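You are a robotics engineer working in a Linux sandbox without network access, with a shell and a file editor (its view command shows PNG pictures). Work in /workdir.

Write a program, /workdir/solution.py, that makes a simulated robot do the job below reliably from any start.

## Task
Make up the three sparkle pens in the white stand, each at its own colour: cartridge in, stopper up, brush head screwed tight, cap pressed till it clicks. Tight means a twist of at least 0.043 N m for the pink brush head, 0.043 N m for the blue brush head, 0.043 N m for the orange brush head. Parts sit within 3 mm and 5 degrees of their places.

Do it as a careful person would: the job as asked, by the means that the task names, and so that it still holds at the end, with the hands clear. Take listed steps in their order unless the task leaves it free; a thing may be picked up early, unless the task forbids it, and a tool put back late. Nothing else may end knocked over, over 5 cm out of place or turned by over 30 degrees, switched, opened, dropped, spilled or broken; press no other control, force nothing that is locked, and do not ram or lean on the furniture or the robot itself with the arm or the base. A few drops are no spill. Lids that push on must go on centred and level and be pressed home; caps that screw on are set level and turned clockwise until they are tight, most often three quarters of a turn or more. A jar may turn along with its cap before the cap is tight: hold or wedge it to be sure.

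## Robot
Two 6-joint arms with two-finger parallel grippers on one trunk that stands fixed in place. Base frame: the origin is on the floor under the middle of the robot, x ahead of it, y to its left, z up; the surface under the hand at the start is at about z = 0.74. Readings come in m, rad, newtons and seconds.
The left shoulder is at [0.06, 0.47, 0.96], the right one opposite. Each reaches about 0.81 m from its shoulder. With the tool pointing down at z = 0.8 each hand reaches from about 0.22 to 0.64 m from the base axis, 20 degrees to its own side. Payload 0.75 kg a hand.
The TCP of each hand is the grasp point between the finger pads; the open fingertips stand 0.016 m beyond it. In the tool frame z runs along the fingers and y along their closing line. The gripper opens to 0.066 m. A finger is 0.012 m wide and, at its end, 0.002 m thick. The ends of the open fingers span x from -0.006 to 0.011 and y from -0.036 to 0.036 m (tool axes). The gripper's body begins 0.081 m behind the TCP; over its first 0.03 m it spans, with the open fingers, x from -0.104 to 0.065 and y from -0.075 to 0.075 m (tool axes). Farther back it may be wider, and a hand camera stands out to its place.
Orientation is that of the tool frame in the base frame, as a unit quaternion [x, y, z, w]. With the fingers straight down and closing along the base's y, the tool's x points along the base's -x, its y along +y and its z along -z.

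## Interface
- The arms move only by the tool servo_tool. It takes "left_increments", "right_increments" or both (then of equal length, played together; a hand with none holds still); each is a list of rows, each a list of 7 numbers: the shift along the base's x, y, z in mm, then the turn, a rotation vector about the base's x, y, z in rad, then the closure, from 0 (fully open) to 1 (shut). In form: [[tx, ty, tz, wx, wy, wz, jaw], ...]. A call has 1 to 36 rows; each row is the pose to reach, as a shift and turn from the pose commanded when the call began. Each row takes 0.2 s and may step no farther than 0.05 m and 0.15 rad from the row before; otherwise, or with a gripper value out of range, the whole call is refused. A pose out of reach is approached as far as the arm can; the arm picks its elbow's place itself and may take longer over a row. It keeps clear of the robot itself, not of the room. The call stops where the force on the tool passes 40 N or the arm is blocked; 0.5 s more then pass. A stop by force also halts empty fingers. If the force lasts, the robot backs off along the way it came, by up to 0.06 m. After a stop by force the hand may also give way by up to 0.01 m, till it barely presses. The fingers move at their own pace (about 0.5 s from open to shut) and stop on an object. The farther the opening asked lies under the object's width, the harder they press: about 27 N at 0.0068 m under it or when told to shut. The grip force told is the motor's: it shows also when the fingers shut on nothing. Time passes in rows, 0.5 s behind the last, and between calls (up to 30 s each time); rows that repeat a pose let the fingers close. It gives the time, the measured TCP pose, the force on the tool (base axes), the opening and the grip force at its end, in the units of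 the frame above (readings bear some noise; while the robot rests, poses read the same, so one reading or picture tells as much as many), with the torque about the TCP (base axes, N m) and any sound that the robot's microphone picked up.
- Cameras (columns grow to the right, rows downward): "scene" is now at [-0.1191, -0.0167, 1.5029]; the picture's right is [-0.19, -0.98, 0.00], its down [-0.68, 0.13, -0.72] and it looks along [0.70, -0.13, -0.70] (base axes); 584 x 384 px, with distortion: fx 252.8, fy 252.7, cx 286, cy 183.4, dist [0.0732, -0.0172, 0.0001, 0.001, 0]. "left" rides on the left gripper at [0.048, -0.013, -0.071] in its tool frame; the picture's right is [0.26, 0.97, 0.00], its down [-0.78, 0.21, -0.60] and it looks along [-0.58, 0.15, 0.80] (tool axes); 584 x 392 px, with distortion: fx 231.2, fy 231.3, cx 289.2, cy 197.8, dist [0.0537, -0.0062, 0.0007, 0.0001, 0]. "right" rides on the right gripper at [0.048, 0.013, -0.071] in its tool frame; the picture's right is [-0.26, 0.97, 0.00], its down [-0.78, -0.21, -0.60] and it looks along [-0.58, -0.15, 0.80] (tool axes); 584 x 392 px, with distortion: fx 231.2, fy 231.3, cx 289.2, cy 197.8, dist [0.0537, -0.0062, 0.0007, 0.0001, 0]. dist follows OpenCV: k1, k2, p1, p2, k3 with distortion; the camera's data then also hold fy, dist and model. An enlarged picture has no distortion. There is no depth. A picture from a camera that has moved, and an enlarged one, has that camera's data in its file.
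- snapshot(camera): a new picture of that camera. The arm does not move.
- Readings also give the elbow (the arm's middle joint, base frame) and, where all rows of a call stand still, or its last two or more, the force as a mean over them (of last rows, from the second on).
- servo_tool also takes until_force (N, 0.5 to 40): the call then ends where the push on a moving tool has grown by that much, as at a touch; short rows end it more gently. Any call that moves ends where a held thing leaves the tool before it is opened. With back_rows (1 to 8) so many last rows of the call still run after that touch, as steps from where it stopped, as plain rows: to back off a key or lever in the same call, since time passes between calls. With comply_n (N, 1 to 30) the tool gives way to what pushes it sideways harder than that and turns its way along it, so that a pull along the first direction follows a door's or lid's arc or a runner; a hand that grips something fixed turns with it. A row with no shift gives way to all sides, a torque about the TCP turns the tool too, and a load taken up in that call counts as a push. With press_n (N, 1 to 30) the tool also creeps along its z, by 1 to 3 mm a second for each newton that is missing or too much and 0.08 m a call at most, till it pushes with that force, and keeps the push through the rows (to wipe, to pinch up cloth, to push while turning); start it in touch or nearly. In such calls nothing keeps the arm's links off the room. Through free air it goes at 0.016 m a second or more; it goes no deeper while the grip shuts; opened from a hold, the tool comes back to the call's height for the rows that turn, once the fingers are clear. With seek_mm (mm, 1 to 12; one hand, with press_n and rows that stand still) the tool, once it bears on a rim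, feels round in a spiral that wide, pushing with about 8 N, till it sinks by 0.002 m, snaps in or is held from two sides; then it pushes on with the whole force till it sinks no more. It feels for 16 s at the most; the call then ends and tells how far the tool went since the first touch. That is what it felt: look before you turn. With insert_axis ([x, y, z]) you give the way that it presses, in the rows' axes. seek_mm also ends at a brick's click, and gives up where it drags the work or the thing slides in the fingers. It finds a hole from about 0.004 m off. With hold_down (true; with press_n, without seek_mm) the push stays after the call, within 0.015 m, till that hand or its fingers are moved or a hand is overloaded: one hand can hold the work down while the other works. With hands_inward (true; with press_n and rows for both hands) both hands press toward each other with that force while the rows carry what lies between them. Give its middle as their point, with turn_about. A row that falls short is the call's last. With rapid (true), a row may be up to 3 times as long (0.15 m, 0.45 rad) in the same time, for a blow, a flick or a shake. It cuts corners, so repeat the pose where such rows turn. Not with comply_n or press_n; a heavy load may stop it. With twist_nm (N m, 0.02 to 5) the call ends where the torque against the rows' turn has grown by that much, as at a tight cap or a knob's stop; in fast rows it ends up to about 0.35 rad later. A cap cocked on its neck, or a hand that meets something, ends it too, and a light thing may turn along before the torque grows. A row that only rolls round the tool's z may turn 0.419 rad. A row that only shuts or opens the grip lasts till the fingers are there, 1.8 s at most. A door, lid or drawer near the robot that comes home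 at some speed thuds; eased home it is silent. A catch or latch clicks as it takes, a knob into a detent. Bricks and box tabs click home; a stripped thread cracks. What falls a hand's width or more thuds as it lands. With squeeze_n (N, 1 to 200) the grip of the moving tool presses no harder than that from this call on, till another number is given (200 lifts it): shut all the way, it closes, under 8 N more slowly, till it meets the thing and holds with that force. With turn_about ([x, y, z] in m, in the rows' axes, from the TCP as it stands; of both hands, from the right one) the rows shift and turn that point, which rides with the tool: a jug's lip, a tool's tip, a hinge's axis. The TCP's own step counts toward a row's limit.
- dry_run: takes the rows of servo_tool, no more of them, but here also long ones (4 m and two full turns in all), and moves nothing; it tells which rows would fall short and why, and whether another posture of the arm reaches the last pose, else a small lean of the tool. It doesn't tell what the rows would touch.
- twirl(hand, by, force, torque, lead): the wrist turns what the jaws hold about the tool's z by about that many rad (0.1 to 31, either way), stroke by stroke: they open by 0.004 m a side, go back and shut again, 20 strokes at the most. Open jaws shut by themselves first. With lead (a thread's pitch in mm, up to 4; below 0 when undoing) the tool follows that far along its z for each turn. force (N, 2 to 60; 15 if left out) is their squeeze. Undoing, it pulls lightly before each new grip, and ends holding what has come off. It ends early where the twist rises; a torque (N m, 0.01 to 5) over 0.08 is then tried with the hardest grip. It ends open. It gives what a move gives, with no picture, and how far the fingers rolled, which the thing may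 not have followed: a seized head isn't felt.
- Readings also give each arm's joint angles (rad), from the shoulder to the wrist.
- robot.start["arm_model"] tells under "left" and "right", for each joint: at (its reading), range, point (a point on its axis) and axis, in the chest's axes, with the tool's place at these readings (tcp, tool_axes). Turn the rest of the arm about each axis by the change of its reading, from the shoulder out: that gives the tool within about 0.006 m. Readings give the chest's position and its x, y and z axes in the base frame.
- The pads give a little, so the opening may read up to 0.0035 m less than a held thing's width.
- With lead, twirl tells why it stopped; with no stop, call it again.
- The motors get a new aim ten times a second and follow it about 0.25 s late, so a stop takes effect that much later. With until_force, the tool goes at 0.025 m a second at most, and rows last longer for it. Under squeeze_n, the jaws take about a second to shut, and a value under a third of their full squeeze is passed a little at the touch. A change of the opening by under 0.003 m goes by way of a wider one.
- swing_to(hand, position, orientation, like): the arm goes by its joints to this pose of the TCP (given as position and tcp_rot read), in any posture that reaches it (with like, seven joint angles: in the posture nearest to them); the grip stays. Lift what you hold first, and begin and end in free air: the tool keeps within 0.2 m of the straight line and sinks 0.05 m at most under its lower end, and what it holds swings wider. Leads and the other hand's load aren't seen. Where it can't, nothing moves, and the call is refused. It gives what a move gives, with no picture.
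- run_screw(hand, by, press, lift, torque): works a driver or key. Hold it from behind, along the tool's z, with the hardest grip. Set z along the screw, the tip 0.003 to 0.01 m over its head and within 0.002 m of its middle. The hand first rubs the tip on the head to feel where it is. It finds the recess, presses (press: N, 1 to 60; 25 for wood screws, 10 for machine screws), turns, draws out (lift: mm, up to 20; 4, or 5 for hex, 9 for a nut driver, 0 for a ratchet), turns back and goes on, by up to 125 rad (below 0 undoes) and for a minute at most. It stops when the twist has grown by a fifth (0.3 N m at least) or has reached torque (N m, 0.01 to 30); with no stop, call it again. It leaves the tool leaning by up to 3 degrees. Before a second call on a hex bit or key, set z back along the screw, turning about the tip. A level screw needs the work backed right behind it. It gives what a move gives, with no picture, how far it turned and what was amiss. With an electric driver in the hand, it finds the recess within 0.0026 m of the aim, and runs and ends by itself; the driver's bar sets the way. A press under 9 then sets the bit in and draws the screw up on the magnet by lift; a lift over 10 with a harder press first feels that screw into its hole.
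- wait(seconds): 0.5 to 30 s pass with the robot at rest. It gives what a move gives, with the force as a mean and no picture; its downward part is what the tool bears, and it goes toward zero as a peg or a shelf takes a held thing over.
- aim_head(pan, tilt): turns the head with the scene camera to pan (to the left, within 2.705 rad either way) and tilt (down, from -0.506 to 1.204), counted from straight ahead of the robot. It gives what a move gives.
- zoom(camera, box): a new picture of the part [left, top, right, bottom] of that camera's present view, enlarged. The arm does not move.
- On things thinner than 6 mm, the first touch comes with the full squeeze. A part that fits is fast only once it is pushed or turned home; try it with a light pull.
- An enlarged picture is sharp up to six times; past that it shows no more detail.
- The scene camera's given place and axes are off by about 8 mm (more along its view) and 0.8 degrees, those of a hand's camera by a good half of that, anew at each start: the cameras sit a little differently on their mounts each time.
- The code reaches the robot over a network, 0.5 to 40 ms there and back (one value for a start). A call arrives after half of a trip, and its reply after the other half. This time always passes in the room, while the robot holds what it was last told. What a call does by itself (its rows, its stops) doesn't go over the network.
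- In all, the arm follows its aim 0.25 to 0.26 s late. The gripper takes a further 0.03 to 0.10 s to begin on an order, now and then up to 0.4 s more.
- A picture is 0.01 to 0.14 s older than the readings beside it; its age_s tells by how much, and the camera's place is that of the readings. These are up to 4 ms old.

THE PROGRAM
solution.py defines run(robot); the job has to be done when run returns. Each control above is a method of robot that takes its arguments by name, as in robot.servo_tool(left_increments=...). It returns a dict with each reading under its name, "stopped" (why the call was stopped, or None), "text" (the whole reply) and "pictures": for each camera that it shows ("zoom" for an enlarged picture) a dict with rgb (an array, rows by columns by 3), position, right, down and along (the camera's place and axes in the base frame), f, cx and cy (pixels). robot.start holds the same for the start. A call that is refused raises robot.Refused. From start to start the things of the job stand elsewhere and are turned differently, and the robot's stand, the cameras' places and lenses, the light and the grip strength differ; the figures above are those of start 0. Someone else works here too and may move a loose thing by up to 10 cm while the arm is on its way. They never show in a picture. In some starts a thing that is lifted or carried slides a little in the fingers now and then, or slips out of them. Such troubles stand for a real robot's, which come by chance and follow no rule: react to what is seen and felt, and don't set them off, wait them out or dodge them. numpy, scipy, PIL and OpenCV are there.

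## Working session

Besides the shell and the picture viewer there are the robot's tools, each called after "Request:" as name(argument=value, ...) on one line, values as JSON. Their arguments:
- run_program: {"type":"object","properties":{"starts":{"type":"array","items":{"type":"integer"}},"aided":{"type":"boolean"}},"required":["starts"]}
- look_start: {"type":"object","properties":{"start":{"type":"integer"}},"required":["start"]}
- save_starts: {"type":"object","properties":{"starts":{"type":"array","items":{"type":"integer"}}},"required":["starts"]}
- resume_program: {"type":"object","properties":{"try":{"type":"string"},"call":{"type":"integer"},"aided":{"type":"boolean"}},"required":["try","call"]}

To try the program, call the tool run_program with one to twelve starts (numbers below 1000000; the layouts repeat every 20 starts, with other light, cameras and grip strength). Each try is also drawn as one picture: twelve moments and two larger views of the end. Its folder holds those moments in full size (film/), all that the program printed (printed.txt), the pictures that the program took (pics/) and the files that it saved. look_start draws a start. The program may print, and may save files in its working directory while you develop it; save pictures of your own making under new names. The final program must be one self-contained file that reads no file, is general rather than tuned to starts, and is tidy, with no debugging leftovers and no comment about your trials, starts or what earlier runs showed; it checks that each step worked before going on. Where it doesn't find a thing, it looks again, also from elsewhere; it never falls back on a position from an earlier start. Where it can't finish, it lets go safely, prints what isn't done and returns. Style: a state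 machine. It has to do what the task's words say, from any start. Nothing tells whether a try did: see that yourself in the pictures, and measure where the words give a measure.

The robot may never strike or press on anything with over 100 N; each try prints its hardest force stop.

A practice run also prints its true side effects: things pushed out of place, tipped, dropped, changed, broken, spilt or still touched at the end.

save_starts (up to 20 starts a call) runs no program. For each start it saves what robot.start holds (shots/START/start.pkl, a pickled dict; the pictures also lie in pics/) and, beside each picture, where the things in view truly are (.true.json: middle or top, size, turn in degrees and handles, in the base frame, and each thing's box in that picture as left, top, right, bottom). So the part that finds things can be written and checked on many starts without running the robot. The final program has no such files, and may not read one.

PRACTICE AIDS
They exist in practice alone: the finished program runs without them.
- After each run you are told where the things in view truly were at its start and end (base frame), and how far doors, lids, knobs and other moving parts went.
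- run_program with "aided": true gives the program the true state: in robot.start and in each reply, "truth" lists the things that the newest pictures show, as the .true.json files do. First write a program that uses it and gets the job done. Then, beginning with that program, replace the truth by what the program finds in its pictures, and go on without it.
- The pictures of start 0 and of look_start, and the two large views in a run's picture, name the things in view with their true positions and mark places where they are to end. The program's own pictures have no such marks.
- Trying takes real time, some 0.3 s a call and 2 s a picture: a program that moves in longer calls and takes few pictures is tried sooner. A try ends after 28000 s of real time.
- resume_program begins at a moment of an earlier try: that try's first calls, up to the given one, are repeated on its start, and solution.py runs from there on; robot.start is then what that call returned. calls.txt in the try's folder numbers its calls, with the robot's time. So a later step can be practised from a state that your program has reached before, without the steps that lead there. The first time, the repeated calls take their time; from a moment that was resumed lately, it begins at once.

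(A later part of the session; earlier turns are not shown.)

```bash
cd /workdir && cat src/a_geom.py src/b_arm.py
```

```text
from collections import Counter
from copy import copy
from functools import lru_cache
from itertools import product
from typing import NamedTuple

import cv2
import numpy as np
from scipy.ndimage import gaussian_filter1d
from scipy.spatial import ConvexHull
from scipy.spatial.distance import cdist
from scipy.spatial.transform import Rotation

MM = 0.001
UP = np.array([0.0, 0.0, 1.0])
BOARD_Z = 0.752            # the board's face; all heights are reckoned from it
TABLE_Z = BOARD_Z - 12 * MM
BOARD_HALF = np.array([165, 360]) * MM
GRID = 25.4 * MM           # pitch of the grid printed on the board


class Trouble(Exception):
    """A step did not go as it should."""


# ---------------------------------------------------------------- geometry

def unit(v):
    return v / np.linalg.norm(v, axis=-1, keepdims=True)


def turn(vector):
    return cv2.Rodrigues(np.asarray(vector, float))[0]


def turn_vector(matrix):
    return Rotation.from_matrix(matrix).as_rotvec()


def pose(rotation=np.eye(3), position=(0, 0, 0)):
    u, _, vt = np.linalg.svd(rotation)
    result = np.eye(4)
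    result[:3, :3], result[:3, 3] = u @ vt, position
    return result


def inverse(frame):
    return pose(frame[:3, :3].T, -frame[:3, :3].T @ frame[:3, 3])


def apply(frame, points):
    return np.asarray(points, float) @ frame[:3, :3].T + frame[:3, 3]


def shifted(frame, shift):
    return pose(frame[:3, :3], frame[:3, 3] + shift)


def turned_about(frame, vector, point):
    rotation = turn(vector)
    return pose(rotation @ frame[:3, :3], point + rotation @ (frame[:3, 3] - point))


def gap(target, frame):
    """The shift and the turn, in base axes, that lead from frame to target."""
    return np.r_[target[:3, 3] - frame[:3, 3], turn_vector(target[:3, :3] @ frame[:3, :3].T)]


def moved(frame, step):
    return pose(turn(step[3:]) @ frame[:3, :3], frame[:3, 3] + step[:3])


def steps_through(frames, pace, swing):
    """Poses on the straight lines from frame to frame, at most pace and swing apart."""
    poses = []
    for start, end in zip(frames, frames[1:]):
        leg = gap(end, start)
        count = int(max(np.linalg.norm(leg[:3]) / pace, np.linalg.norm(leg[3:]) / swing)) + 1
        poses += [moved(start, leg * k / count) for k in range(1, count + 1)]
    return poses


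def upright(position, heading=0.0):
    return pose(turn(UP * np.radians(heading)), position)


def heading_of(vector):
    return np.degrees(np.arctan2(vector[1], vector[0]))


def angle_about(axis, start, end):
    return np.arctan2(axis @ np.cross(start, end), start @ end - (axis @ start) * (axis @ end))


def lattice(half, pitch):
    """Points of a level rectangle round the origin, as an array of rows (x) by columns (y)."""
    x, y = [np.arange(-round(h / pitch), round(h / pitch) + 1) * pitch for h in half]
    return np.stack(np.broadcast_arrays(x[:, None], y[None], 0.0), -1)


def tool_pose(point, heading, tilt, in_tool=(0, 0, 0)):
    """Jaws level, fingers leaning tilt degrees from plumb toward heading, in_tool on point."""
    h, t = np.radians([heading, tilt])
    z = np.array([np.sin(t) * np.cos(h), np.sin(t) * np.sin(h), -np.cos(t)])
    y = np.array([-np.sin(h), np.cos(h), 0.0])
    rotation = np.c_[np.cross(y, z), y, z]
    return pose(rotation, point - rotation @ np.asarray(in_tool, float))


# ---------------------------------------------------------------- cameras

# Each colour's direction in log chroma (red and blue over green), and the level from which it counts as that colour.
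TINTS = {"pink": ((0.8, 0.8), 0.19), "blue": ((-0.6, 0.6), 0.10), "orange": ((0.85, -0.15), 0.24)}


def ramp(values, low, high):
    return np.clip((values - low) / (high - low), 0, 1).astype(np.float32)


class View:
    """A picture together with the pose of the camera that took it."""

    def __init__(self, picture):
        self.rgb = picture["rgb"]
        self.told = pose(np.c_[picture["right"], picture["down"], picture["along"]], picture["position"])
        self.frame = self.told
        self.f = picture["f"]
        self.matrix = np.array([[self.f, 0, picture["cx"]], [0, picture.get("fy", self.f), picture["cy"]], [0, 0, 1]])
        self.dist = np.array(picture.get("dist", np.zeros(5)), float)
        self.ground = np.array([60.0, 60.0, 65.0])
        self.paints = {}

    @property
    def eye(self):
        return self.frame[:3, 3]

    def project(self, points):
        c = (np.asarray(points, float) - self.eye) @ self.frame[:3, :3]
        depth = np.maximum(c[..., 2], 0.3 * np.linalg.norm(c, axis=-1))
        x, y = c[..., 0] / depth, c[..., 1] / depth
        k1, k2, p1, p2 = self.dist[:4]
        r2 = x * x + y * y
        g = 1 + k1 * r2 + k2 * r2 * r2
        bent = np.stack([x * g + 2 * p1 * x * y + p2 * (r2 + 2 * x * x),
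                         y * g + 2 * p2 * x * y + p1 * (r2 + 2 * y * y)], -1)
        return bent * self.matrix.diagonal()[:2] + self.matrix[:2, 2]

    def rays(self, pixels):
        flat = cv2.undistortPoints(np.asarray(pixels, float).reshape(-1, 1, 2), self.matrix, self.dist)[:, 0]
        return unit(np.c_[flat, np.ones(len(flat))] @ self.frame[:3, :3].T)

    def on_level(self, pixels, z):
        rays = self.rays(pixels)
        return self.eye + rays * ((z - self.eye[2]) / np.minimum(rays[:, 2], -1e-3))[:, None]

    def inside(self, pixels, margin=2):
        height, width = self.rgb.shape[:2]
        return ((pixels >= margin) & (pixels <= np.array([width, height]) - 1 - margin)).all(-1)

    def at(self, paint, points):
        return sample(self.paint(paint), self.project(points))

    def balance(self, board):
        """Take the board's colour as the measure of this camera's brightness and cast."""
        pixels = self.project(apply(board, lattice(0.9 * BOARD_HALF, 10 * MM)))
        values = sample(self.rgb, pixels)[self.inside(pixels)]
        values = values[(values.mean(1) > 36) & (values.mean(1) < 140)]
        if len(values) > 100:
            self.ground, self.paints = np.median(values, 0), {}

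    def enlarged(self, robot, camera, box):
        """A part of this view enlarged, and brought to its brightness: each picture is exposed by itself."""
        close = View(robot.zoom(camera=camera, box=[int(value) for value in box])["pictures"]["zoom"])
        close.frame, close.ground = self.frame @ inverse(self.told) @ close.told, self.ground
        maps = cv2.initUndistortRectifyMap(self.matrix, self.dist, close.told[:3, :3].T @ self.told[:3, :3],
                                           close.matrix, close.rgb.shape[1::-1], cv2.CV_32FC1)
        coarse, fine = cv2.remap(self.rgb, *maps, cv2.INTER_LINEAR), close.rgb.astype(np.float32)
        fair = (np.minimum(coarse, fine) > 20) & (np.maximum(coarse, fine) < 230)
        even = fine * (np.median(coarse[fair] / fine[fair]) if fair.any() else 1)
        close.rgb = np.uint8(np.minimum(even + ramp(fine, 235, 250) * np.maximum(coarse - even, 0), 255))
        return close

    def paint(self, name):
        """How much each pixel is of a pen's colour or of another paint named here; for "light", its log colour."""
        if not self.paints:
            light = cv2.GaussianBlur(self.rgb.astype(np.float32), (0, 0), 0.7)
            level = np.log((light + 12) / (self.ground + 12)) + [0, 0, 0.07]
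            chroma = level[..., [0, 2]] - level[..., [1]]
            bright, warm = light.mean(2) / self.ground.mean(), chroma @ TINTS["orange"][0]
            grey = ramp(np.linalg.norm(chroma, axis=2), 0.22, 0.12)
            self.paints = {key: ramp(chroma @ way - least, -0.28, 0.28) for key, (way, least) in TINTS.items()}
            self.paints["orange"] *= np.maximum(ramp(chroma[..., 1], 0.0, -0.08), ramp(warm, 0.2, 0.1))
            self.paints.update(white=ramp(bright, 1.0, 2.2) * grey, black=ramp(bright, 1.0, 0.7) * grey,
                               dim=1 - ramp(bright, 0.5, 3.6) * grey, pale=ramp(bright, 1.4, 2.0),
                               light=level.astype(np.float32),
                               wood=ramp(warm, 0.06, 0.12) * ramp(warm, 0.27, 0.21) * ramp(bright, 1.0, 1.5))
        return self.paints[name]


def sample(image, pixels):
    """The image's values at pixels, an array of any shape that ends in (column, row)."""
    flat = pixels.reshape(-1, 2).astype(np.float32)
    count = len(flat)
    flat = np.r_[flat, np.zeros((-count % 512, 2), np.float32)].reshape(-1, 512, 2)
    values = cv2.remap(image, flat, None, cv2.INTER_LINEAR, borderMode=cv2.BORDER_REPLICATE)
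    return values.reshape((-1,) + image.shape[2:])[:count].reshape(pixels.shape[:-1] + image.shape[2:])


def fine_lines(rgb):
    """Points on thin pale lines that run over an even ground, and the lines' directions there."""
    smooth = cv2.GaussianBlur(np.log(rgb.astype(np.float32).mean(2) + 12), (0, 0), 1.1)
    gy, gx = np.gradient(smooth)
    gxy, gxx = np.gradient(gx)
    gyy = np.gradient(gy, axis=0)
    spread = np.hypot((gxx - gyy) / 2, gxy)
    low, high = (gxx + gyy) / 2 - spread, (gxx + gyy) / 2 + spread
    cos2, sin2 = [cv2.GaussianBlur(a * (low < 0), (0, 0), 2.0) for a in (gxx - gyy, 2 * gxy)]
    angle = np.arctan2(sin2, cos2) / 2 + np.pi / 2
    nx, ny = np.cos(angle), np.sin(angle)
    bend = gxx * nx * nx + 2 * gxy * nx * ny + gyy * ny * ny
    offset = -(gx * nx + gy * ny) / np.minimum(bend, -1e-9)
    window = np.ones((7, 7))
    even = cv2.dilate(smooth, window) - cv2.erode(smooth, window) < 0.55
    keep = even & (bend < -0.004) & (np.abs(offset) < 0.6) & (np.abs(high) < -0.6 * low)
    keep &= smooth < np.log(0.62 * np.percentile(rgb.mean(2), 99) + 12)
    keep[:3] = keep[-3:] = keep[:, :3] = keep[:, -3:] = False
    rows, columns = np.nonzero(keep)
    return np.c_[columns + (offset * nx)[keep], rows + (offset * ny)[keep]], np.c_[-ny[keep], nx[keep]]


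def fit_grid(view, board, rough):
    """The camera's pose that lays the pictured lines on the board's grid, and the fit's weight matrix.

    A rough fit starts from a pose that may be degrees off, and is right but for whole cells.
    None where too little of the grid shows.
    """
    pixels, along = fine_lines(view.rgb)
    if len(pixels) < 200:
        return None
    to_board = board[:3, :3]
    rays = view.rays(pixels) @ to_board
    planes = unit(np.cross(rays, view.rays(pixels + along) @ to_board))
    eye = apply(inverse(board), view.eye)
    spots = eye - rays * (eye[2] / np.minimum(rays[:, 2], -1e-3))[:, None]
    keep = (rays[:, 2] < -0.2) & (np.abs(spots[:, :2]) < BOARD_HALF + (0.03 if rough else 0)).all(1)
    rays, planes, rotation = rays[keep], planes[keep], np.eye(3)
    if len(rays) < 200:
        return None
    for scale in (0.15, 0.1, 0.07, 0.05, 0.04, 0.03, 0.03) if rough else ():
        normals = planes @ rotation.T
        lines = np.eye(3)[np.abs(normals[:, :2]).argmin(1)]
        error, slope = (normals * lines).sum(1), np.cross(normals, lines)
        weighted = slope.T / (1 + (error / scale) ** 2) ** 2
        rotation = turn(-np.linalg.solve(weighted @ slope + 0.3 * np.eye(3), weighted @ error)) @ rotation
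    normals = np.abs(planes @ rotation.T)[:, :2]
    keep = normals.min(1) < 0.12
    rays, across = rays[keep], normals[keep].argmax(1)
    index = np.arange(len(rays))
    if len(rays) < 200 or min(across.sum(), (1 - across).sum()) < 40:
        return None
    if rough:
        few, rises, best = index[::len(index) // 700 + 1], np.arange(-30, 31) * MM, (0,)
        for lean in np.radians(np.mgrid[-2:2.1:0.5, -2:2.1:0.5].reshape(2, -1).T):
            trial = turn([*lean, 0]) @ rotation
            leaned = rays[few] @ trial.T
            reach = -leaned[np.arange(len(few)), across[few]] / leaned[:, 2]
            phase = np.exp(2j * np.pi / GRID * (eye[across[few]] + reach * (eye[2] + rises[:, None])))
            sums = np.stack([phase[:, across[few] == k].sum(1) for k in (0, 1)], 1)
            k = np.abs(sums).sum(1).argmax()
            if np.abs(sums[k]).sum() > best[0]:
                best = np.abs(sums[k]).sum(), trial, np.r_[-np.angle(sums[k]) * GRID / (2 * np.pi), rises[k]]
        rotation, eye = best[1], eye + best[2]
    lines = np.eye(3)[1 - across]
    for scale in np.array([6, 4, 3, 2, 1.5, 1, 0.7, 0.5, 0.5, 0.5]):
        seen = rays @ rotation.T
        spots = eye - seen * (eye[2] / seen[:, 2])[:, None]
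        to_line = np.tile([0, 0, -eye[2]], (len(index), 1))
        to_line[index, across] = np.round(spots[index, across] / GRID) * GRID - eye[across]
        normals = np.cross(lines, to_line)
        distance = np.linalg.norm(normals, axis=1, keepdims=True)
        error = (normals / distance * seen).sum(1) * view.f
        slope = np.c_[np.cross(lines, seen), np.cross(seen, normals)] / distance * view.f
        weighted = slope.T / (1 + (error / scale) ** 2) ** 2
        weight = weighted @ slope
        step = -np.linalg.solve(weight + np.diag([1e3] * 3 + [10] * 3), weighted @ error)
        eye, rotation = eye + step[:3], turn(step[3:]) @ rotation
    good = np.abs(error) < 0.8
    if good.mean() < 0.5 or min(good[across == 0].sum(), good[across == 1].sum()) < 40:
        return None
    eye[:2] -= np.round((eye - apply(inverse(board), view.eye))[:2] / GRID) * GRID
    axes = np.kron(np.eye(2), to_board)
    return pose(to_board @ rotation @ to_board.T @ view.frame[:3, :3], apply(board, eye)), axes @ weight @ axes.T


# ---------------------------------------------------------------- the arms

JOINTS = [0, 1, 3, 4, 5, 6]                                      # the readings that belong to real joints
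FRICTION = np.array([4.9, 15.3, 8.4, 2.2, 2.5, 4.7]) * 1e-3      # how far friction lets each joint lag, rad
SLACK = np.array([4.3, 9.5, 7.5, 1.0, 2.5, 4.3]) * 1e-3          # as much of that as is sure
SAG = np.array([0, 39, 32, 43, 28, 0]) * 1e-3                    # how far each joint sags, rad per m of lever
OPENING = 66 * MM


class Arm:
    """One arm. It learns from the grid how its hand truly lies, and moves it by true poses."""

    # Spread of the unknowns: joint zeros, the arm's foot, the camera's shift and turn on its mount.
    PRIOR = np.r_[np.radians([1.5, 1, 1, 3, 3, 5]), [15 * MM] * 3, [4 * MM] * 3, np.radians([0.4] * 3)]

    def __init__(self, robot, side):
        self.robot, self.side = robot, side
        model, chest = robot.start["arm_model"][side], np.array(robot.start["chest position"])
        self.axes = unit(np.array(model["axis"])[JOINTS])
        self.points = np.array(model["point"])[JOINTS] + chest
        self.zero = np.array(model["at"])[JOINTS]
        self.limits = np.array(model["range"])[JOINTS]
        self.home = pose(np.array(model["tool_axes"]).T, model["tcp"] + chest)
        self.mount = inverse(self.home) @ View(robot.start["pictures"][side]).told
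        self.errors, self.sightings = np.zeros(15), []
        self.jaw, self.carried = 0.0, None
        self.sign = 1 if side == "left" else -1
        self.read(robot.start)
        self.aim, self.load = self.aim_for(self.q), np.zeros(6)

    # kinematics

    def forward(self, q):
        """The tool's pose as the motors tell it, and its Jacobian."""
        rotation, shift, axes, points = np.eye(3), np.zeros(3), [], []
        for axis, point, angle in zip(self.axes, self.points, q - self.zero):
            axes.append(rotation @ axis)
            points.append(rotation @ point + shift)
            rotation = rotation @ turn(axis * angle)
            shift = points[-1] - rotation @ point
        frame = np.r_[np.c_[rotation, shift], [[0, 0, 0, 1]]] @ self.home
        return frame, np.r_[np.cross(axes, frame[:3, 3] - np.array(points)).T, np.array(axes).T]

    def solve(self, target, q):
        """The joint angles near q that the motors would tell as target."""
        for _ in range(30):
            frame, jacobian = self.forward(q)
            error = gap(target, frame)
            if np.abs(error).max() < 1e-5:
                break
            step = np.linalg.solve(jacobian.T @ jacobian + 1e-6 * np.eye(6), jacobian.T @ error)
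            q = q + step * min(1, 0.4 / np.abs(step).max())
        return q

    def posture(self, target):
        """The joint angles for a true pose, elbow up and wrist bent. None where it is not well within reach."""
        motion = shifted(target, -self.errors[6:9]) @ inverse(self.home)
        shoulder, elbow, wrist = self.points[[1, 2, 4]]
        upper, fore, reach = elbow - shoulder, wrist - elbow, apply(motion, wrist) - shoulder
        cosine = (reach @ reach - upper @ upper - fore @ fore) / (2 * np.linalg.norm(upper) * np.linalg.norm(fore))
        if not -0.8 < cosine < 0.95:
            return None
        a, d = self.axes, np.zeros(6)
        d[0] = angle_about(a[0], upper + fore, reach)
        d[2] = np.arccos(cosine) - angle_about(a[2], upper, fore)
        d[1] = angle_about(a[1], upper + turn(a[2] * d[2]) @ fore, turn(-a[0] * d[0]) @ reach)
        rest = (turn(a[0] * d[0]) @ turn(a[1] * d[1]) @ turn(a[2] * d[2])).T @ motion[:3, :3]
        d[4] = np.arccos(np.clip(a[3] @ rest @ a[5], -1, 1)) - angle_about(a[4], a[3], a[5])
        d[3] = angle_about(a[3], turn(a[4] * d[4]) @ a[5], rest @ a[5])
        d[5] = angle_about(a[5], a[4], (turn(a[3] * d[3]) @ turn(a[4] * d[4])).T @ rest @ a[4])
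        q = (self.zero + d - self.errors[:6] + np.pi) % (2 * np.pi) - np.pi
        inside = (q > self.limits[:, 0] + 0.12) & (q < self.limits[:, 1] - 0.12)
        return q if inside.all() and q[4] > 0.3 else None

    def aim_for(self, q):
        """The pose to command so that, but for friction, the joints come to rest at q."""
        return self.forward(q + SAG * self.forward(q)[1][2])[0]

    def true_tool(self, q, errors=None):
        errors = self.errors if errors is None else errors
        return shifted(self.forward(q + errors[:6])[0], errors[6:9])

    def true_mount(self, errors=None):
        return moved(self.mount, (self.errors if errors is None else errors)[9:])

    def joints_for(self, target, q):
        return self.solve(shifted(target, -self.errors[6:9]), q + self.errors[:6]) - self.errors[:6]

    @property
    def tool(self):
        return self.true_tool(self.q)

    def calibrate(self, q, camera, weight):
        """Take in one sighting of the hand camera's true pose."""
        blur = np.diag([(0.2 * MM) ** 2] * 3 + [1e-3 ** 2] * 3)
        root = np.linalg.cholesky(np.linalg.inv(np.linalg.inv(weight + np.eye(6)) + blur)).T
        self.sightings.append((q, camera, root))
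        used = self.sightings[:6] + self.sightings[6:][-14:]

        def misfit(errors):
            mount = self.true_mount(errors)
            return np.array([root @ gap(seen, self.true_tool(q, errors) @ mount) for q, seen, root in used])

        for _ in range(3 if len(used) < 6 else 1):
            base = misfit(self.errors)
            slope = np.stack([(misfit(self.errors + 1e-5 * e) - base) / 1e-5 for e in np.eye(15)], -1)
            trust = 1 / (1 + (base ** 2).mean(1) / 9) if len(used) > 5 else np.ones(len(used))
            normal = np.einsum("n,nki,nkj->ij", trust, slope, slope) + np.diag(self.PRIOR ** -2.0)
            pull = np.einsum("n,nki,nk->i", trust, slope, base) + self.errors / self.PRIOR ** 2
            self.errors = self.errors - np.linalg.solve(normal, pull)

    def glance(self, board):
        """A picture from the hand's camera, posed by the joints alone."""
        self.send([np.zeros(6)])
        view = View(self.robot.snapshot(camera=self.side)["pictures"][self.side])
        view.frame = self.tool @ self.true_mount()
        view.balance(board)
        return view

    def look(self, board, points=None):
        """A picture posed with the help of the grid; an enlarged one round the points where some are given."""
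        wide = self.glance(board)
        fit = fit_grid(wide, board, False)
        if fit and np.linalg.norm(fit[0][:3, 3] - wide.eye) < 6 * MM:
            self.calibrate(self.q, *fit)
            reckoned, weight = self.tool @ self.true_mount(), fit[1] / 4
            firmness = np.diag(np.repeat([0.7 * MM, 3e-3], 3) ** -2.0)
            wide.frame = moved(reckoned, np.linalg.solve(weight + firmness, weight @ gap(fit[0], reckoned)))
        if points is None:
            return wide
        pixels, limit = wide.project(points), np.array(wide.rgb.shape[1::-1])
        size = limit * np.clip((np.ptp(pixels, axis=0) / limit).max(), 0.17, 0.9)
        corner = np.clip((pixels.min(0) + pixels.max(0) - size) / 2, 0, limit - size)
        return wide.enlarged(self.robot, self.side, (*corner, *(corner + size)))

    # readings and motion

    def read(self, reply):
        """Joint angles that agree best with all of a reply's readings."""
        side = self.side
        q = np.array(reply[side + "_joint angles"])[JOINTS]
        frame, jacobian = self.forward(q)
        told = pose(Rotation.from_quat(reply[side + "_tcp_rot"]).as_matrix(), reply[side + "_position"])
        sharpness = 1 / np.array([6e-5] * 3 + [8e-4] * 3)
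        slope = jacobian * sharpness[:, None]
        self.q = q + np.linalg.solve(slope.T @ slope + np.eye(6) / 6e-4 ** 2, slope.T @ (gap(told, frame) * sharpness))
        self.width = reply[side + "_grip_width"]
        self.reply = reply

    def send(self, steps, **options):
        """Play rows of shift and turn. Keep track of the commanded pose, and of how far friction is taken up."""
        before = self.q
        rows = [[*map(float, step[:3] / MM), *map(float, step[3:]), float(self.jaw)] for step in steps]
        self.read(self.robot.servo_tool(**{self.side + "_increments": rows}, **options))
        self.aim = moved(self.aim, steps[-1])
        asked = self.solve(moved(self.forward(before)[0], steps[-1]), self.q) - before
        made = self.q - before
        self.load = np.clip(self.load + asked - made, -1.2 * SLACK, 1.2 * SLACK)
        slid = (np.abs(made) > 2.5e-3) & (made * asked > 0)
        self.load[slid] = (np.sign(made) * 1.2 * SLACK)[slid]
        stop = self.reply["stopped"] or "out of reach" in self.reply["text"] and "out of reach"
        if stop:
            self.aim, self.load = self.aim_for(self.q), np.zeros(6)
        if self.carried and self.width < 3 * MM:
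            self.carried = None
            raise Trouble("the part is not in the fingers")
        if stop:
            raise Trouble(f"the {self.side} arm was stopped: {stop}")
        return self.reply

    def command(self, aims, pace):
        way = steps_through([self.aim] + aims, pace, 0.13)
        for first in range(0, len(way), 34):
            self.send([gap(aim, self.aim) for aim in way[first:first + 34]])

    def relax(self):
        """Take all push off the joints, so that their friction holds the hand still."""
        self.command([self.aim_for(self.q)], 12 * MM)

    def travel(self, targets, pace=35 * MM):
        """Go through the true poses by straight lines, leading each joint by its sag and its friction."""
        q, way = self.q, []
        lead = self.solve(self.aim, q) - self.solve(self.aim_for(q), q)
        for target in steps_through([self.tool] + targets, pace, 0.1):
            last, q = q, self.joints_for(target, q)
            lead = np.clip(lead + 12 * (q - last), -FRICTION, FRICTION)
            way.append(self.aim_for(q + lead))
        self.command(way + way[-1:], 45 * MM)
        self.load = np.clip(lead, -1.2 * SLACK, 1.2 * SLACK)
        if self.jaw < 1:                # an open hand is free, so its miss shows where it is really aimed
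            self.aim = moved(self.aim, 0.3 * gap(self.tool, targets[-1]))

    def nudge(self, shift, in_tool, spin=np.zeros(3), pace=4 * MM, **options):
        """Shift a point of the tool a little, asking for as much more as friction will swallow."""
        frame, jacobian = self.forward(self.q)
        to_point = jacobian[:3] + np.cross(jacobian[3:].T, frame[:3, :3] @ in_tool).T
        to_joints = np.linalg.inv(jacobian)
        load = np.clip(self.load, -SLACK, SLACK) + to_joints[:, 3:] @ spin
        ask = np.array(shift, float)
        for _ in range(60):
            pushed = load + to_joints[:, :3] @ ask
            miss = shift - to_point @ (pushed - np.clip(pushed, -SLACK, SLACK))
            ask += 0.7 * miss * (np.linalg.norm(miss) > 0.15 * MM)
        count = int(max(np.linalg.norm(shift) / pace, np.linalg.norm(spin) / 0.04)) + 1
        rows = [np.r_[ask + shift * (k / count - 1), spin * k / count] for k in range(1, count + 1)]
        return self.send(rows, **options)

    def miss(self, target, in_tool):
        return apply(target, in_tool) - apply(self.tool, in_tool)

    def settle(self, target, in_tool, within=0.5 * MM, height=1.5 * MM, angle=0.014, tries=12):
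        """Bring a point of the tool to where it lies in the target pose."""
        for k in range(tries):
            miss, spin = self.miss(target, in_tool), gap(target, self.tool)[3:]
            level = np.linalg.norm(spin) < angle or k > tries / 2
            if level and np.linalg.norm(miss[:2]) < within and abs(miss[2]) < height:
                return True
            if 0 < miss[2] < height:
                miss[2] = 0
            self.nudge(0.85 * miss, in_tool, spin * (not level))
        return False

    def lower(self, target, in_tool, step=4 * MM, give=7 * MM, steer=1.0):
        """Sink to the target in even steps, keeping plumb over it. False where something bears the tool first."""
        outward = unit(self.tool[:2, 3] - self.points[0, :2])
        gain = steer * (1.2 * np.eye(2) - 0.55 * np.outer(outward, outward))       # the arm answers best outward
        unanswered, free_force = -8 * MM, np.inf           # at first the joints' friction may swallow that much
        while True:
            miss = self.miss(target, in_tool)
            if miss[2] > -0.8 * MM:
                return True
            sink = max(1.2 * MM, -miss[2] / max(1, round(-miss[2] / step)))
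            force = self.nudge(np.r_[gain @ miss[:2], -sink], in_tool)[self.side + "_force"][2]
            sunk = self.miss(target, in_tool)[2] - miss[2]
            unanswered += sink - 2 * max(sunk, 0)
            if sunk > sink / 2:
                unanswered, free_force = 0, force
            if unanswered > give or force > min(free_force + 7, 20):
                self.send([np.r_[UP * 4 * MM, 0, 0, 0]])
                return False

    def twist(self):
        """The torque that holds the fingers back from a clockwise turn, with the wrist's own friction."""
        torques = [self.send([np.zeros(6)])[self.side + "_torque"] for _ in range(4)]
        return -np.mean(torques, axis=0) @ self.tool[:3, 2]

    def set_jaws(self, width, **options):
        self.jaw = float(np.clip(1 - width / OPENING, 0, 1))
        self.send([np.zeros(6)] * 2, **options)
```

```bash
cd /workdir && cat src/c_sight.py src/d_room.py
```

```text
# ---------------------------------------------------------------- the parts and how to see them

RACK_HEIGHT = 20 * MM
WORK_AREA = -BOARD_HALF - [0.04, 0.11], BOARD_HALF + [0.06, 0.05]      # the board and the free table round it


class Shape:
    """A part as a stack of convex pieces on its z axis, each (paint, sides, [(height, radius), ...]) in mm."""

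    def __init__(self, *pieces):
        self.pieces = []
        for paint, sides, rings in pieces:
            angles = np.arange(sides) * 2 * np.pi / sides
            points = [(r * np.cos(a), r * np.sin(a), z) for z, r in rings for a in angles]
            self.pieces.append((paint, np.array(points) * MM))
        self.profile = np.array([ring for _, _, rings in pieces for ring in rings]).T * MM
        self.length, self.radius = self.profile.max(1)
        self.long = self.length > 3 * RACK_HEIGHT
        self.middle = self.pieces[0][1][:, 2].max() / 2 * UP
        steps = np.linspace(2 * MM, self.length - 2 * MM, int(self.length / (7 * MM)) + 2)
        self.spine = np.c_[steps[:, None] * UP, self.radius_at(steps)]

    def radius_at(self, height):
        return np.interp(height, *self.profile)

    def painted(self, colour, sunk=0.0):
        """The pieces in that colour, but for what is sunk in a hole."""
        return [(paint or colour, np.maximum(points, [-1, -1, sunk])) for paint, points in self.pieces]

    def shown(self, colour, frame):
        """The pieces of the loose part that can be seen: a long part stands in a rack."""
        return self.painted(colour, RACK_HEIGHT * (self.long and not is_lying(frame)))

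    def balls(self, frame):
        return np.c_[apply(frame, self.spine[:, :3]), self.spine[:, 3]]


SHAPES = {
    "barrel": Shape((None, 6, [(0, 8.6), (15, 9.8), (82, 9.8)]), ("black", 16, [(82, 6.2), (90, 6.2)])),
    "cartridge": Shape((None, 16, [(0, 3.8), (72, 3.8)]), ("white", 16, [(72, 3.8), (82, 3.8)])),
    "head": Shape((None, 24, [(0, 9.25), (20, 9.1)]), ("black", 16, [(20, 5.15), (28, 5.15), (33, 3.2)]),
                  ("white", 12, [(33, 3), (38, 2.5), (48, 0.3)])),
    "cap": Shape((None, 24, [(0, 8.4), (34.5, 8), (36, 6.8)])),
}
STAND_Z = BOARD_Z + 30 * MM
STAND_HALF = np.array([26, 78]) * MM
SOCKETS = np.array([[0, 50, 0], [0, 0, 0], [0, -50, 0]]) * MM      # in the stand's frame, on its top
SOCKET = Shape(("dim", 6, [(0, 10.05)])).pieces[0][1]
LABEL = np.array([[(-20 + d, y, 0), (-26, y, -9 + d)] for d in (-4, 0, 4) for y in range(-8, 9, 4)]) * MM   # top, front


def outlines(view, pieces, frame):
    """Each piece's paint, and the corners of its outline in space and in the picture; the farthest piece first."""
    result = []
    for paint, points in pieces:
        points = apply(frame, points)
        pixels = view.project(points)
        corners = cv2.convexHull(pixels.astype(np.float32), returnPoints=False)[:, 0]
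        result.append((np.linalg.norm(points.mean(0) - view.eye), paint, points[corners], pixels[corners]))
    return [piece[1:] for piece in sorted(result, key=lambda piece: -piece[0])]


def edge_evidence(view, pieces, frame, offsets, width):
    """Spots on the outlines that the camera sees, with their normals, how well an edge shows at each offset from
    them, and whether the right paint lies within. The parts are glossy, so any step in colour counts a little."""
    drawn, result = outlines(view, pieces, frame), []
    apart = offsets[:, None] - offsets
    inner = np.exp(-np.abs(apart) / width) * (apart < 0) + 1e-6 * np.eye(len(offsets))
    inner, outer = inner / inner.sum(0), inner.T / inner.T.sum(0)
    beyond = np.exp(-((apart - 4 * width) / (1.5 * width)) ** 2) * (offsets[1] - offsets[0]) / (2.7 * width)
    for k, (paint, corners, _) in enumerate(drawn):
        if paint == "black":
            continue
        sides = np.roll(corners, -1, 0) - corners
        lengths = np.linalg.norm(np.cross(sides, unit(corners - view.eye)), axis=1)
        ends = np.cumsum(lengths)
        along = np.arange(0.4 * MM, ends[-1], 0.8 * MM)
        index = np.searchsorted(ends, along)
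        spots = corners[index] + sides[index] * (1 - (ends[index] - along) / lengths[index])[:, None]
        normals = unit(np.cross(sides[index], spots - view.eye))
        across = view.project(spots[:, None] + offsets[:, None] * normals[:, None])
        profile = gaussian_filter1d(sample(view.paint(paint), across), 1.5, axis=0, mode="wrap")
        light = gaussian_filter1d(sample(view.paint("light"), across), 2.5, axis=0, mode="wrap")
        within = profile @ inner
        strength = np.maximum(within - profile @ outer, 0) * ramp(within, 0.39, 0.51)
        step = np.linalg.norm(light.transpose(0, 2, 1) @ (inner - outer), axis=1)
        strength = np.tanh(4 * strength) / 6 + np.tanh(3 * step) / 6
        strength = np.maximum(strength - 0.5 * strength @ beyond, 0)
        pixels, deep = view.project(spots), view.project(spots - 2 * MM * normals)
        seen = view.inside(pixels, 6)
        if offsets[-1] < 4 * MM and paint != "dim":
            seen &= sample(view.paint("black"), deep) < 0.7
        for _, _, cover in drawn[k + 1:]:
            way, to = np.roll(cover, -1, 0) - cover, pixels[:, None] - cover
            seen &= (way[:, 0] * to[..., 1] < way[:, 1] * to[..., 0]).any(1)
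        result.append((spots[seen], normals[seen], strength[seen], sample(view.paint(paint), deep)[seen] > 0.5))
    return result


def doubt(slack, lean, spin=1e-4):
    """How far a pose may be off: along the base's axes, about the level ones and about the plumb one."""
    return np.diag(np.r_[np.ones(3) * slack, lean, lean, spin])


class Fit(NamedTuple):
    frame: np.ndarray
    share: float            # of the outline in view that lies on an edge
    support: float          # the length of that much outline


def fit_outline(views, pieces, frame, spread, pivot=None):
    """The pose near frame that lays the pieces' outlines on the pictures' edges.

    The columns of spread are the shifts and turns about pivot, a point of the part, by which the pose may be off.
    """
    pivot = pieces[0][1].mean(0) if pivot is None else pivot
    grain = max(np.linalg.norm(frame[:3, 3] - view.eye) / view.f for view in views)
    dice, start, best, scope = np.random.default_rng(0), frame, np.zeros(spread.shape[1]), 1.0
    centre = apply(frame, pivot)
    arms = apply(frame, np.concatenate([points for _, points in pieces])) - centre
    sway = np.linalg.norm(spread[:3].T + np.cross(spread[3:].T, arms[:, None]), axis=2).max()
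    for stage, reach in enumerate([2.5 * sway + 2 * MM, 0.6 * sway + 2 * MM, 2 * MM, 2 * MM, 2 * MM]):
        offsets, width = np.linspace(-1, 1, 81) * max(reach, 5 * grain), max(reach / 12, 0.4 * MM, grain)
        found = [part for view in views for part in edge_evidence(view, pieces, frame, offsets, width)]
        spots, normals, strength, painted = map(np.concatenate, zip(*found))
        if len(spots) < 20:
            return Fit(frame, 0.0, 0.0)
        slope = np.c_[normals, np.cross(spots - centre, normals)] @ spread
        step = np.zeros_like(best)
        if stage < 2:
            votes, cloud = 4 * strength[::2], scope * np.eye(len(best))
            for _ in range(5):
                trials = step + dice.normal(size=(1200, len(best))) @ cloud
                index = np.clip(40.5 + trials @ slope[::2].T / (offsets[1] - offsets[0]), 0, 80).astype(int)
                merit = votes[np.arange(len(votes)), index].sum(1) - 0.5 * ((best + trials) ** 2).sum(1)
                elite = trials[np.argsort(-merit)[:25]]
                step = elite[:5].mean(0)
                cloud = (elite - step)[:len(best) * 3] / np.sqrt(len(best) * 3)
                cloud = np.linalg.cholesky(cloud.T @ cloud + 1e-4 * np.eye(len(best))).T
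            scope = 0.3
        else:
            peak = (strength * np.exp(-0.5 * (offsets * stage / offsets[-1]) ** 2)).argmax(1)
            height = strength[np.arange(len(peak)), peak]
            near = np.abs(offsets - offsets[peak, None]) < 2 * width
            crest = np.maximum(strength - 0.7 * height[:, None], 0) * near
            error, scale = crest @ offsets / (crest.sum(1) + 1e-9), max(0.5 * MM, 0.8 * grain)
            for _ in range(4):
                fits = ramp(height, 0.04, 0.14) / (1 + ((error - slope @ step) / scale) ** 2) ** 2
                weighted = slope.T * fits / (2 * scale) ** 2
                step = np.linalg.solve(weighted @ slope + np.eye(len(best)), weighted @ error - best)
        best = best + step
        change = spread @ best
        centre = apply(start, pivot) + change[:3]
        frame = turned_about(shifted(start, change[:3]), change[3:], centre)
    fits *= ramp(painted.mean(), 0.15, 0.45)
    return Fit(frame, fits.mean(), fits.sum() * 0.8 * MM)


def find_rectangle(view, image, centre, reach, half, pitch, headings):
    """The level frame near centre of the rectangle within which the image stands out most, and by how much."""
    points, band, best = lattice(half + reach, pitch), 4 * pitch, (-np.inf, None)
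    within = (np.abs(points) < reach - band).all(-1)
    for heading in headings:
        world = apply(upright(centre, heading), points)
        flat = sample(image, view.project(world))
        sizes = [2 * np.round((half[::-1] + grown) / pitch - 0.5).astype(int) + 1 for grown in (-band, 0, band)]
        inner, whole, outer = [cv2.boxFilter(flat, -1, tuple(map(int, size)), normalize=False) for size in sizes]
        areas = np.diff([size.prod() for size in sizes])
        score = within * ((whole - inner) / areas[0] - (outer - whole) / areas[1])
        if score.max() > best[0]:
            best = score.max(), upright(world.reshape(-1, 3)[score.argmax()], heading)
    return best[1], best[0]


def label_shows(view, colour, label):
    """How much of a label shows that colour, on its top or its front: glare may bleach either."""
    return (view.at(colour, label) > 0.6).mean(0).max()


def label_colours(view, stand):
    """For each socket, how much its label shows of each colour."""
    labels = [apply(stand, socket + LABEL) for socket in SOCKETS]
    return np.array([[label_shows(view, colour, label) for colour in TINTS] for label in labels])


def floor_under(board, points):
    on_board = (np.abs(apply(inverse(board), points)[..., :2]) < BOARD_HALF).all(-1)
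    return np.where(on_board, BOARD_Z, TABLE_Z)


def in_work_area(board, point):
    place = apply(inverse(board), point)[:2]
    return (WORK_AREA[0] < place).all() and (place < WORK_AREA[1]).all()


def is_lying(frame):
    return frame[2, 2] < 0.7


def resting(view, board, shape, pixel, heading=None):
    """The part at rest with its middle at that pixel: upright, or lying with its top toward heading."""
    rise = shape.middle[2] + shape.long * RACK_HEIGHT / 2 if heading is None else shape.radius
    floor = floor_under(board, view.on_level(pixel, BOARD_Z + rise)[0])
    middle = view.on_level(pixel, floor + rise)[0]
    if heading is None:
        return upright(middle - UP * rise)
    rotation = turn(UP * np.radians(heading)) @ turn([0, np.pi / 2, 0])
    return pose(rotation, middle - rotation @ shape.middle)


def end_for_end(frame, shape):
    return turned_about(frame, np.pi * unit(np.cross(frame[:3, 2], UP)), apply(frame, shape.middle))


def leaning(frame, shape, eye):
    """The poses in which a lying part looks the same from eye, with one of its ends resting on something."""
    ends = apply(frame, [0 * UP, shape.length * UP])
    for (low, high), rise in product((ends, ends[::-1]), (15 * MM, 30 * MM)):
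        raised = high + (eye - high) * rise / (eye - high)[2]
        yield turned_about(frame, np.cross(unit(high - low), unit(raised - low)), low)


def fill(image, outline, value):
    cv2.fillConvexPoly(image, np.round(outline * 8).astype(np.int32), value, shift=3)


def match_part(view, evidence, pieces, frame, search):
    """Slide a part's sketch over the picture: the pixels it explains at best, their share of it, and its shift."""
    drawn = outlines(view, pieces, frame)
    corners = np.concatenate([outline for _, _, outline in drawn])
    low, high = np.floor(corners.min(0)).astype(int), np.ceil(corners.max(0)).astype(int) + 1
    canvas = np.zeros((high - low)[::-1], np.uint8)
    for k, (_, _, outline) in enumerate(drawn):
        fill(canvas, outline - low, k + 1)
    window = np.stack(np.meshgrid(*[np.arange(a - search, b + search) for a, b in zip(low, high)]), -1)
    shown = view.inside(window, 0)
    gain = sum(cv2.matchTemplate(sample(evidence[paint], window) * shown, np.float32(canvas == k + 1), cv2.TM_CCORR)
               for k, (paint, _, _) in enumerate(drawn))
    row, column = np.unravel_index(gain.argmax(), gain.shape)
    return gain.max(), gain.max() / max(1, np.count_nonzero(canvas)), np.array([column, row]) - search


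def find_parts(view, board, colour, kinds, known, centre, reach):
    """The poses, by kind, of this colour's loose parts that the picture shows standing or lying near centre.

    known lists the point clouds of other things of that colour.
    """
    grain = np.linalg.norm(centre - view.eye) / view.f
    size = 2 * int(1.3 * MM / grain) + 1
    tint = cv2.morphologyEx(ramp(view.paint(colour), 0.44, 0.58), cv2.MORPH_CLOSE, np.ones((size, size)))
    for points in known:
        fill(tint, cv2.convexHull(view.project(points).astype(np.float32))[:, 0], 0.2)
    white = cv2.morphologyEx(view.paint("white"), cv2.MORPH_TOPHAT, np.ones((int(14 * MM / grain),) * 2))
    evidence = {colour: 1.7 * tint - 0.7, "white": 2 * white - 0.6, "black": view.paint("black") - 0.3}
    blobs = cv2.connectedComponents(np.uint8(tint > 0.5))[1]
    guesses = []
    for blob in np.nonzero(np.bincount(blobs.ravel()) * grain ** 2 > 40 * MM ** 2)[0][1:]:
        pixels = np.argwhere(blobs == blob)[:, ::-1].astype(float)
        spots = view.on_level(pixels, BOARD_Z + 8 * MM)
        near = in_work_area(board, spots.mean(0)) and np.linalg.norm(spots.mean(0) - centre) < reach
        if not near or np.ptp(pixels, axis=0).max() * grain > 0.2:
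            continue
        main = heading_of(np.linalg.eigh(np.cov(spots.T))[1][:, -1])
        for kind in kinds:
            shape = SHAPES[kind]
            search = int(max(shape.length / 4 / grain, np.ptp(pixels, axis=0).max() / 3))
            for heading in [None, *(main + np.arange(0, 360, 180 if shape.long else 30))]:
                frame = resting(view, board, shape, pixels.mean(0), heading)
                gain, share, shift = match_part(view, evidence, shape.shown(colour, frame), frame, search)
                frame = resting(view, board, shape, pixels.mean(0) + shift, heading)
                least = 0.05 if kind == "cartridge" and heading is None else 0.25      # a rack's glow greys its ink
                if share > least and in_work_area(board, apply(frame, shape.middle)):
                    guesses.append((gain * (1.12 if heading is None else 1), least, kind, frame))
    found = {}
    for _, least, kind, frame in sorted(guesses, key=lambda guess: -guess[0]):
        pieces = SHAPES[kind].shown(colour, frame)
        if kind not in found and match_part(view, evidence, pieces, frame, 1)[1] > least:
            found[kind] = frame
            for _, _, outline in outlines(view, pieces, frame):
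                fill(evidence[colour], outline, -0.7)
    return found


def end_is_closed(views, centre, axis):
    """Whether two pictures show one flat pattern across a glittery tube's end, and not its inside."""
    across = unit(np.cross(axis, UP))
    frame = pose(np.c_[across, np.cross(axis, across), axis], centre)
    first, second = [sample(view.rgb.mean(2).astype(np.float32), view.project(apply(frame, lattice([h, h], 0.2 * MM))))
                     for view, h in zip(views, (4.4 * MM, 5.6 * MM))]
    first, second = [image - cv2.GaussianBlur(image, (0, 0), 6) for image in (first, second)]
    return cv2.matchTemplate(second, first, cv2.TM_CCOEFF_NORMED).max() > 0.55


def panorama(robot, wide, board):
    """One sharp picture of the board and its margin, pieced together from enlarged ones."""
    limit = np.array(wide.rgb.shape[1::-1])
    corners = wide.project(apply(board, lattice(BOARD_HALF + 0.11, 25 * MM))).reshape(-1, 2)
    low, high = np.maximum(corners.min(0), 0), np.minimum(corners.max(0), limit)
    times, tile = 5.3, limit / 5.3
    cx, cy = (wide.matrix[:2, 2] - low) * times
    right, down, along, position = wide.told[:3].T
    whole = View(dict(rgb=np.zeros((*((high - low) * times).astype(int)[::-1], 3), np.uint8), position=position,
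                      right=right, down=down, along=along, f=wide.f * times, cx=cx, cy=cy))
    counts = np.ceil((high - low - 6) / (tile - 6)).astype(int)
    for left, top in product(*[np.linspace(a, b, n) for a, b, n in zip(low, high - tile, counts)]):
        part = wide.enlarged(robot, "scene", (left, top, left + tile[0], top + tile[1]))
        warp = whole.matrix @ whole.told[:3, :3].T @ part.told[:3, :3] @ np.linalg.inv(part.matrix)
        cv2.warpPerspective(part.rgb, warp, whole.rgb.shape[1::-1], whole.rgb, borderMode=cv2.BORDER_TRANSPARENT)
    return whole


def find_fixtures(view, board):
    """Balls (x, y, z, radius) that stand for the racks and pegs on the board, its rim, and the leaflet behind it."""
    pitch = 3 * MM
    points = apply(board, lattice(BOARD_HALF - [22 * MM, 16 * MM], pitch))
    balls = []
    for paint, height, least, most in (("wood", 7 * MM, 30, 260), ("pale", RACK_HEIGHT, 1200, 12000)):
        raised = cv2.morphologyEx(np.uint8(view.at(paint, points + UP * height) > 0.5), cv2.MORPH_OPEN, np.ones((2, 2)))
        blobs = cv2.connectedComponents(raised)[1]
        area = np.bincount(blobs.ravel())[blobs] * (pitch / MM) ** 2
        chosen = (blobs > 0) & (area > least) & (area < most)
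        if height == RACK_HEIGHT:
            chosen = cv2.morphologyEx(np.uint8(chosen), cv2.MORPH_CLOSE, np.ones((9, 9))) > 0
            chosen[1::2] = chosen[:, 1::2] = False
        balls.append(points[chosen] + UP * (height - 2 * MM))
    face = apply(board, lattice(BOARD_HALF - 2 * MM, 6 * MM)) - UP * 2 * MM
    balls += [face[0], face[-1], face[:, 0], face[:, -1]]
    behind = apply(board, lattice([0.07, 0.42], pitch) + [BOARD_HALF[0] + 0.07, 0, TABLE_Z - BOARD_Z])
    paper = cv2.morphologyEx(np.uint8(view.at("white", behind) > 0.5), cv2.MORPH_OPEN, np.ones((3, 9)))
    columns = np.nonzero(paper.any(0))[0][::5]
    foot = behind[paper.argmax(0)[columns], columns] - board[:3, 0] * 5 * MM
    balls += [foot + rise * (UP + 0.3 * board[:3, 0]) for rise in np.arange(0, 0.28, 0.015)]
    balls = np.concatenate(balls)
    return np.c_[balls, np.full(len(balls), 2 * MM)]


# ---------------------------------------------------------------- keeping clear

DECK_EDGE, DECK_Z = 0.195, 0.84        # the robot's own deck
# The hand as another hand must see it: balls in the tool's frame.
HAND_BALLS = np.array([(5, 0, -5, 42), (5, 0, -45, 58), (5, 48, -85, 48), (5, -48, -85, 48), (-65, 0, -105, 52),
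                       (35, 0, -90, 45), (0, 0, -150, 55), (0, 0, -200, 55)]) * MM


@lru_cache(maxsize=None)
def hand_blocks(opening):
    """Half the hand (y > 0) at that opening in mm, as convex blocks: their corners and their faces."""
    finger = [(x, opening / 2 + y, z) for z, xs, ys in ((17, (-1, 10.5), (0, 2)), (-40, (-24, 38), (0, 17.5)),
                                                        (-60, (-24, 38), (0, 22))) for x in xs for y in ys]
    boxes = [((-25, 37), (-1, 75), (-110, -58)), ((0, 65), (-1, 30), (-111, -70)),
             ((-104, 0), (-1, 35), (-135, -81)), ((-45, 45), (-1, 45), (-230, -110))]
    blocks = [np.array(corners, float) * MM for corners in [finger] + [list(product(*box)) for box in boxes]]
    corners = np.concatenate(blocks)
    return np.r_[corners, corners * [1, -1, 1]], [np.unique(ConvexHull(b).equations.round(6), axis=0) for b in blocks]


class Carried(NamedTuple):
    shape: Shape
    held: np.ndarray            # the part's pose in the tool's frame


class Surroundings:
    """What one hand has to keep clear of: the floor and a cloud of balls."""

    def __init__(self, board, balls):
        self.board, self.balls = board, balls

    def above_floor(self, points):
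        return points[:, 2] - np.where(points[:, 0] < DECK_EDGE, DECK_Z, floor_under(self.board, points))

    def clearance(self, tool, opening, carried=None):
        corners, blocks = hand_blocks(round(opening / MM))
        least = (self.above_floor(apply(tool, corners)) + 10 * MM * (corners[:, 2] > 0)).min()
        balls = self.balls[np.linalg.norm(self.balls[:, :3] - tool[:3, 3] + 0.08 * tool[:3, 2], axis=1) < 0.23]
        local = (balls[:, :3] - tool[:3, 3]) @ tool[:3, :3]
        local[:, 1] = np.abs(local[:, 1])
        for faces in blocks:
            least = ((local @ faces[:, :3].T + faces[:, 3]).max(1) - balls[:, 3]).min(initial=least)
        if carried:
            part = carried.shape.balls(tool @ carried.held)
            least = min(least, (self.above_floor(part[:, :3]) - part[:, 3]).min())
            least = (cdist(part[:, :3], balls[:, :3]) - part[:, 3:] - balls[:, 3]).min(initial=least)
        return least

    def merit(self, arm, tools, opening, enough=14 * MM):
        """How well the arm takes all these poses: clear of things, not stretched, its wrist little twisted."""
        postures = [arm.posture(tool) for tool in tools]
        if any(q is None for q in postures):
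            return -np.inf
        clear = min(self.clearance(tool, opening) for tool in tools)
        if clear < enough / 10:
            return -np.inf
        strain = max(5 * ramp(q[2], 1.0, 0.5) ** 2 + 4 * ramp(q[4], 0.6, 0.3) + abs(q[3]) + 0.5 * abs(q[5])
                     for q in postures)
        return 15 * np.sqrt(min(clear / enough, 1)) - strain

    def in_sight(self, eye, point):
        line = point + np.linspace(25 * MM / np.linalg.norm(eye - point), 0.8, 20)[:, None] * (eye - point)
        return (cdist(line, self.balls[:, :3]) - self.balls[:, 3]).min() > 8 * MM

    def route(self, arm, target):
        """Poses that lead the hand and what it carries to the target, as low as is safe."""
        opening = max(arm.width, (1 - arm.jaw) * OPENING)

        def clearance(tools):
            return min(self.clearance(tool, opening, arm.carried) for tool in tools)

        def raised(tool, lift):
            inward = unit((arm.points[1] - tool[:3, 3]) * [1, 1, 0])
            plumb = arm.posture(shifted(tool, lift * UP))
            return arm.posture(shifted(tool, lift * (UP + 0.6 * inward))) if plumb is None else plumb

        needed, best = min(25 * MM, clearance([arm.tool, target]) - 1 * MM), (2 * MM, None)
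        for up, down in sorted(product((0, 0.04, 0.08, 0.13, 0.19), repeat=2), key=sum):
            stops = [arm.q, raised(arm.tool, up) if up else arm.q, raised(target, down), arm.posture(target)]
            if any(q is None for q in stops):
                continue
            tools = [arm.true_tool(q) for a, b in zip(stops, stops[1:])
                     for q in np.linspace(a, b, int(np.ceil(np.abs(b - a).max() / 0.06)) + 1)[1:]] + [target]
            clear = clearance(tools)
            if clear >= needed:
                return tools
            best = max(best, (clear, tools), key=lambda option: option[0])
        if best[1] is None:
            raise Trouble(f"the {arm.side} hand has no clear way")
        return best[1]


def camera_on(arm, point, heading, elevation, distance):
    """The tool's pose that has its camera see the point clear of the fingers, looking toward heading."""
    way = tool_pose(point, heading, 90 - elevation)[:3, 2]
    return tool_pose(point - distance * way, heading, 72 - elevation, arm.mount[:3, 3])


def best_of(options):
    """The (merit, ...) with the highest merit; None where none is feasible."""
    best = max(options, key=lambda option: option[0], default=(-np.inf,))
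    return best if np.isfinite(best[0]) else None
```

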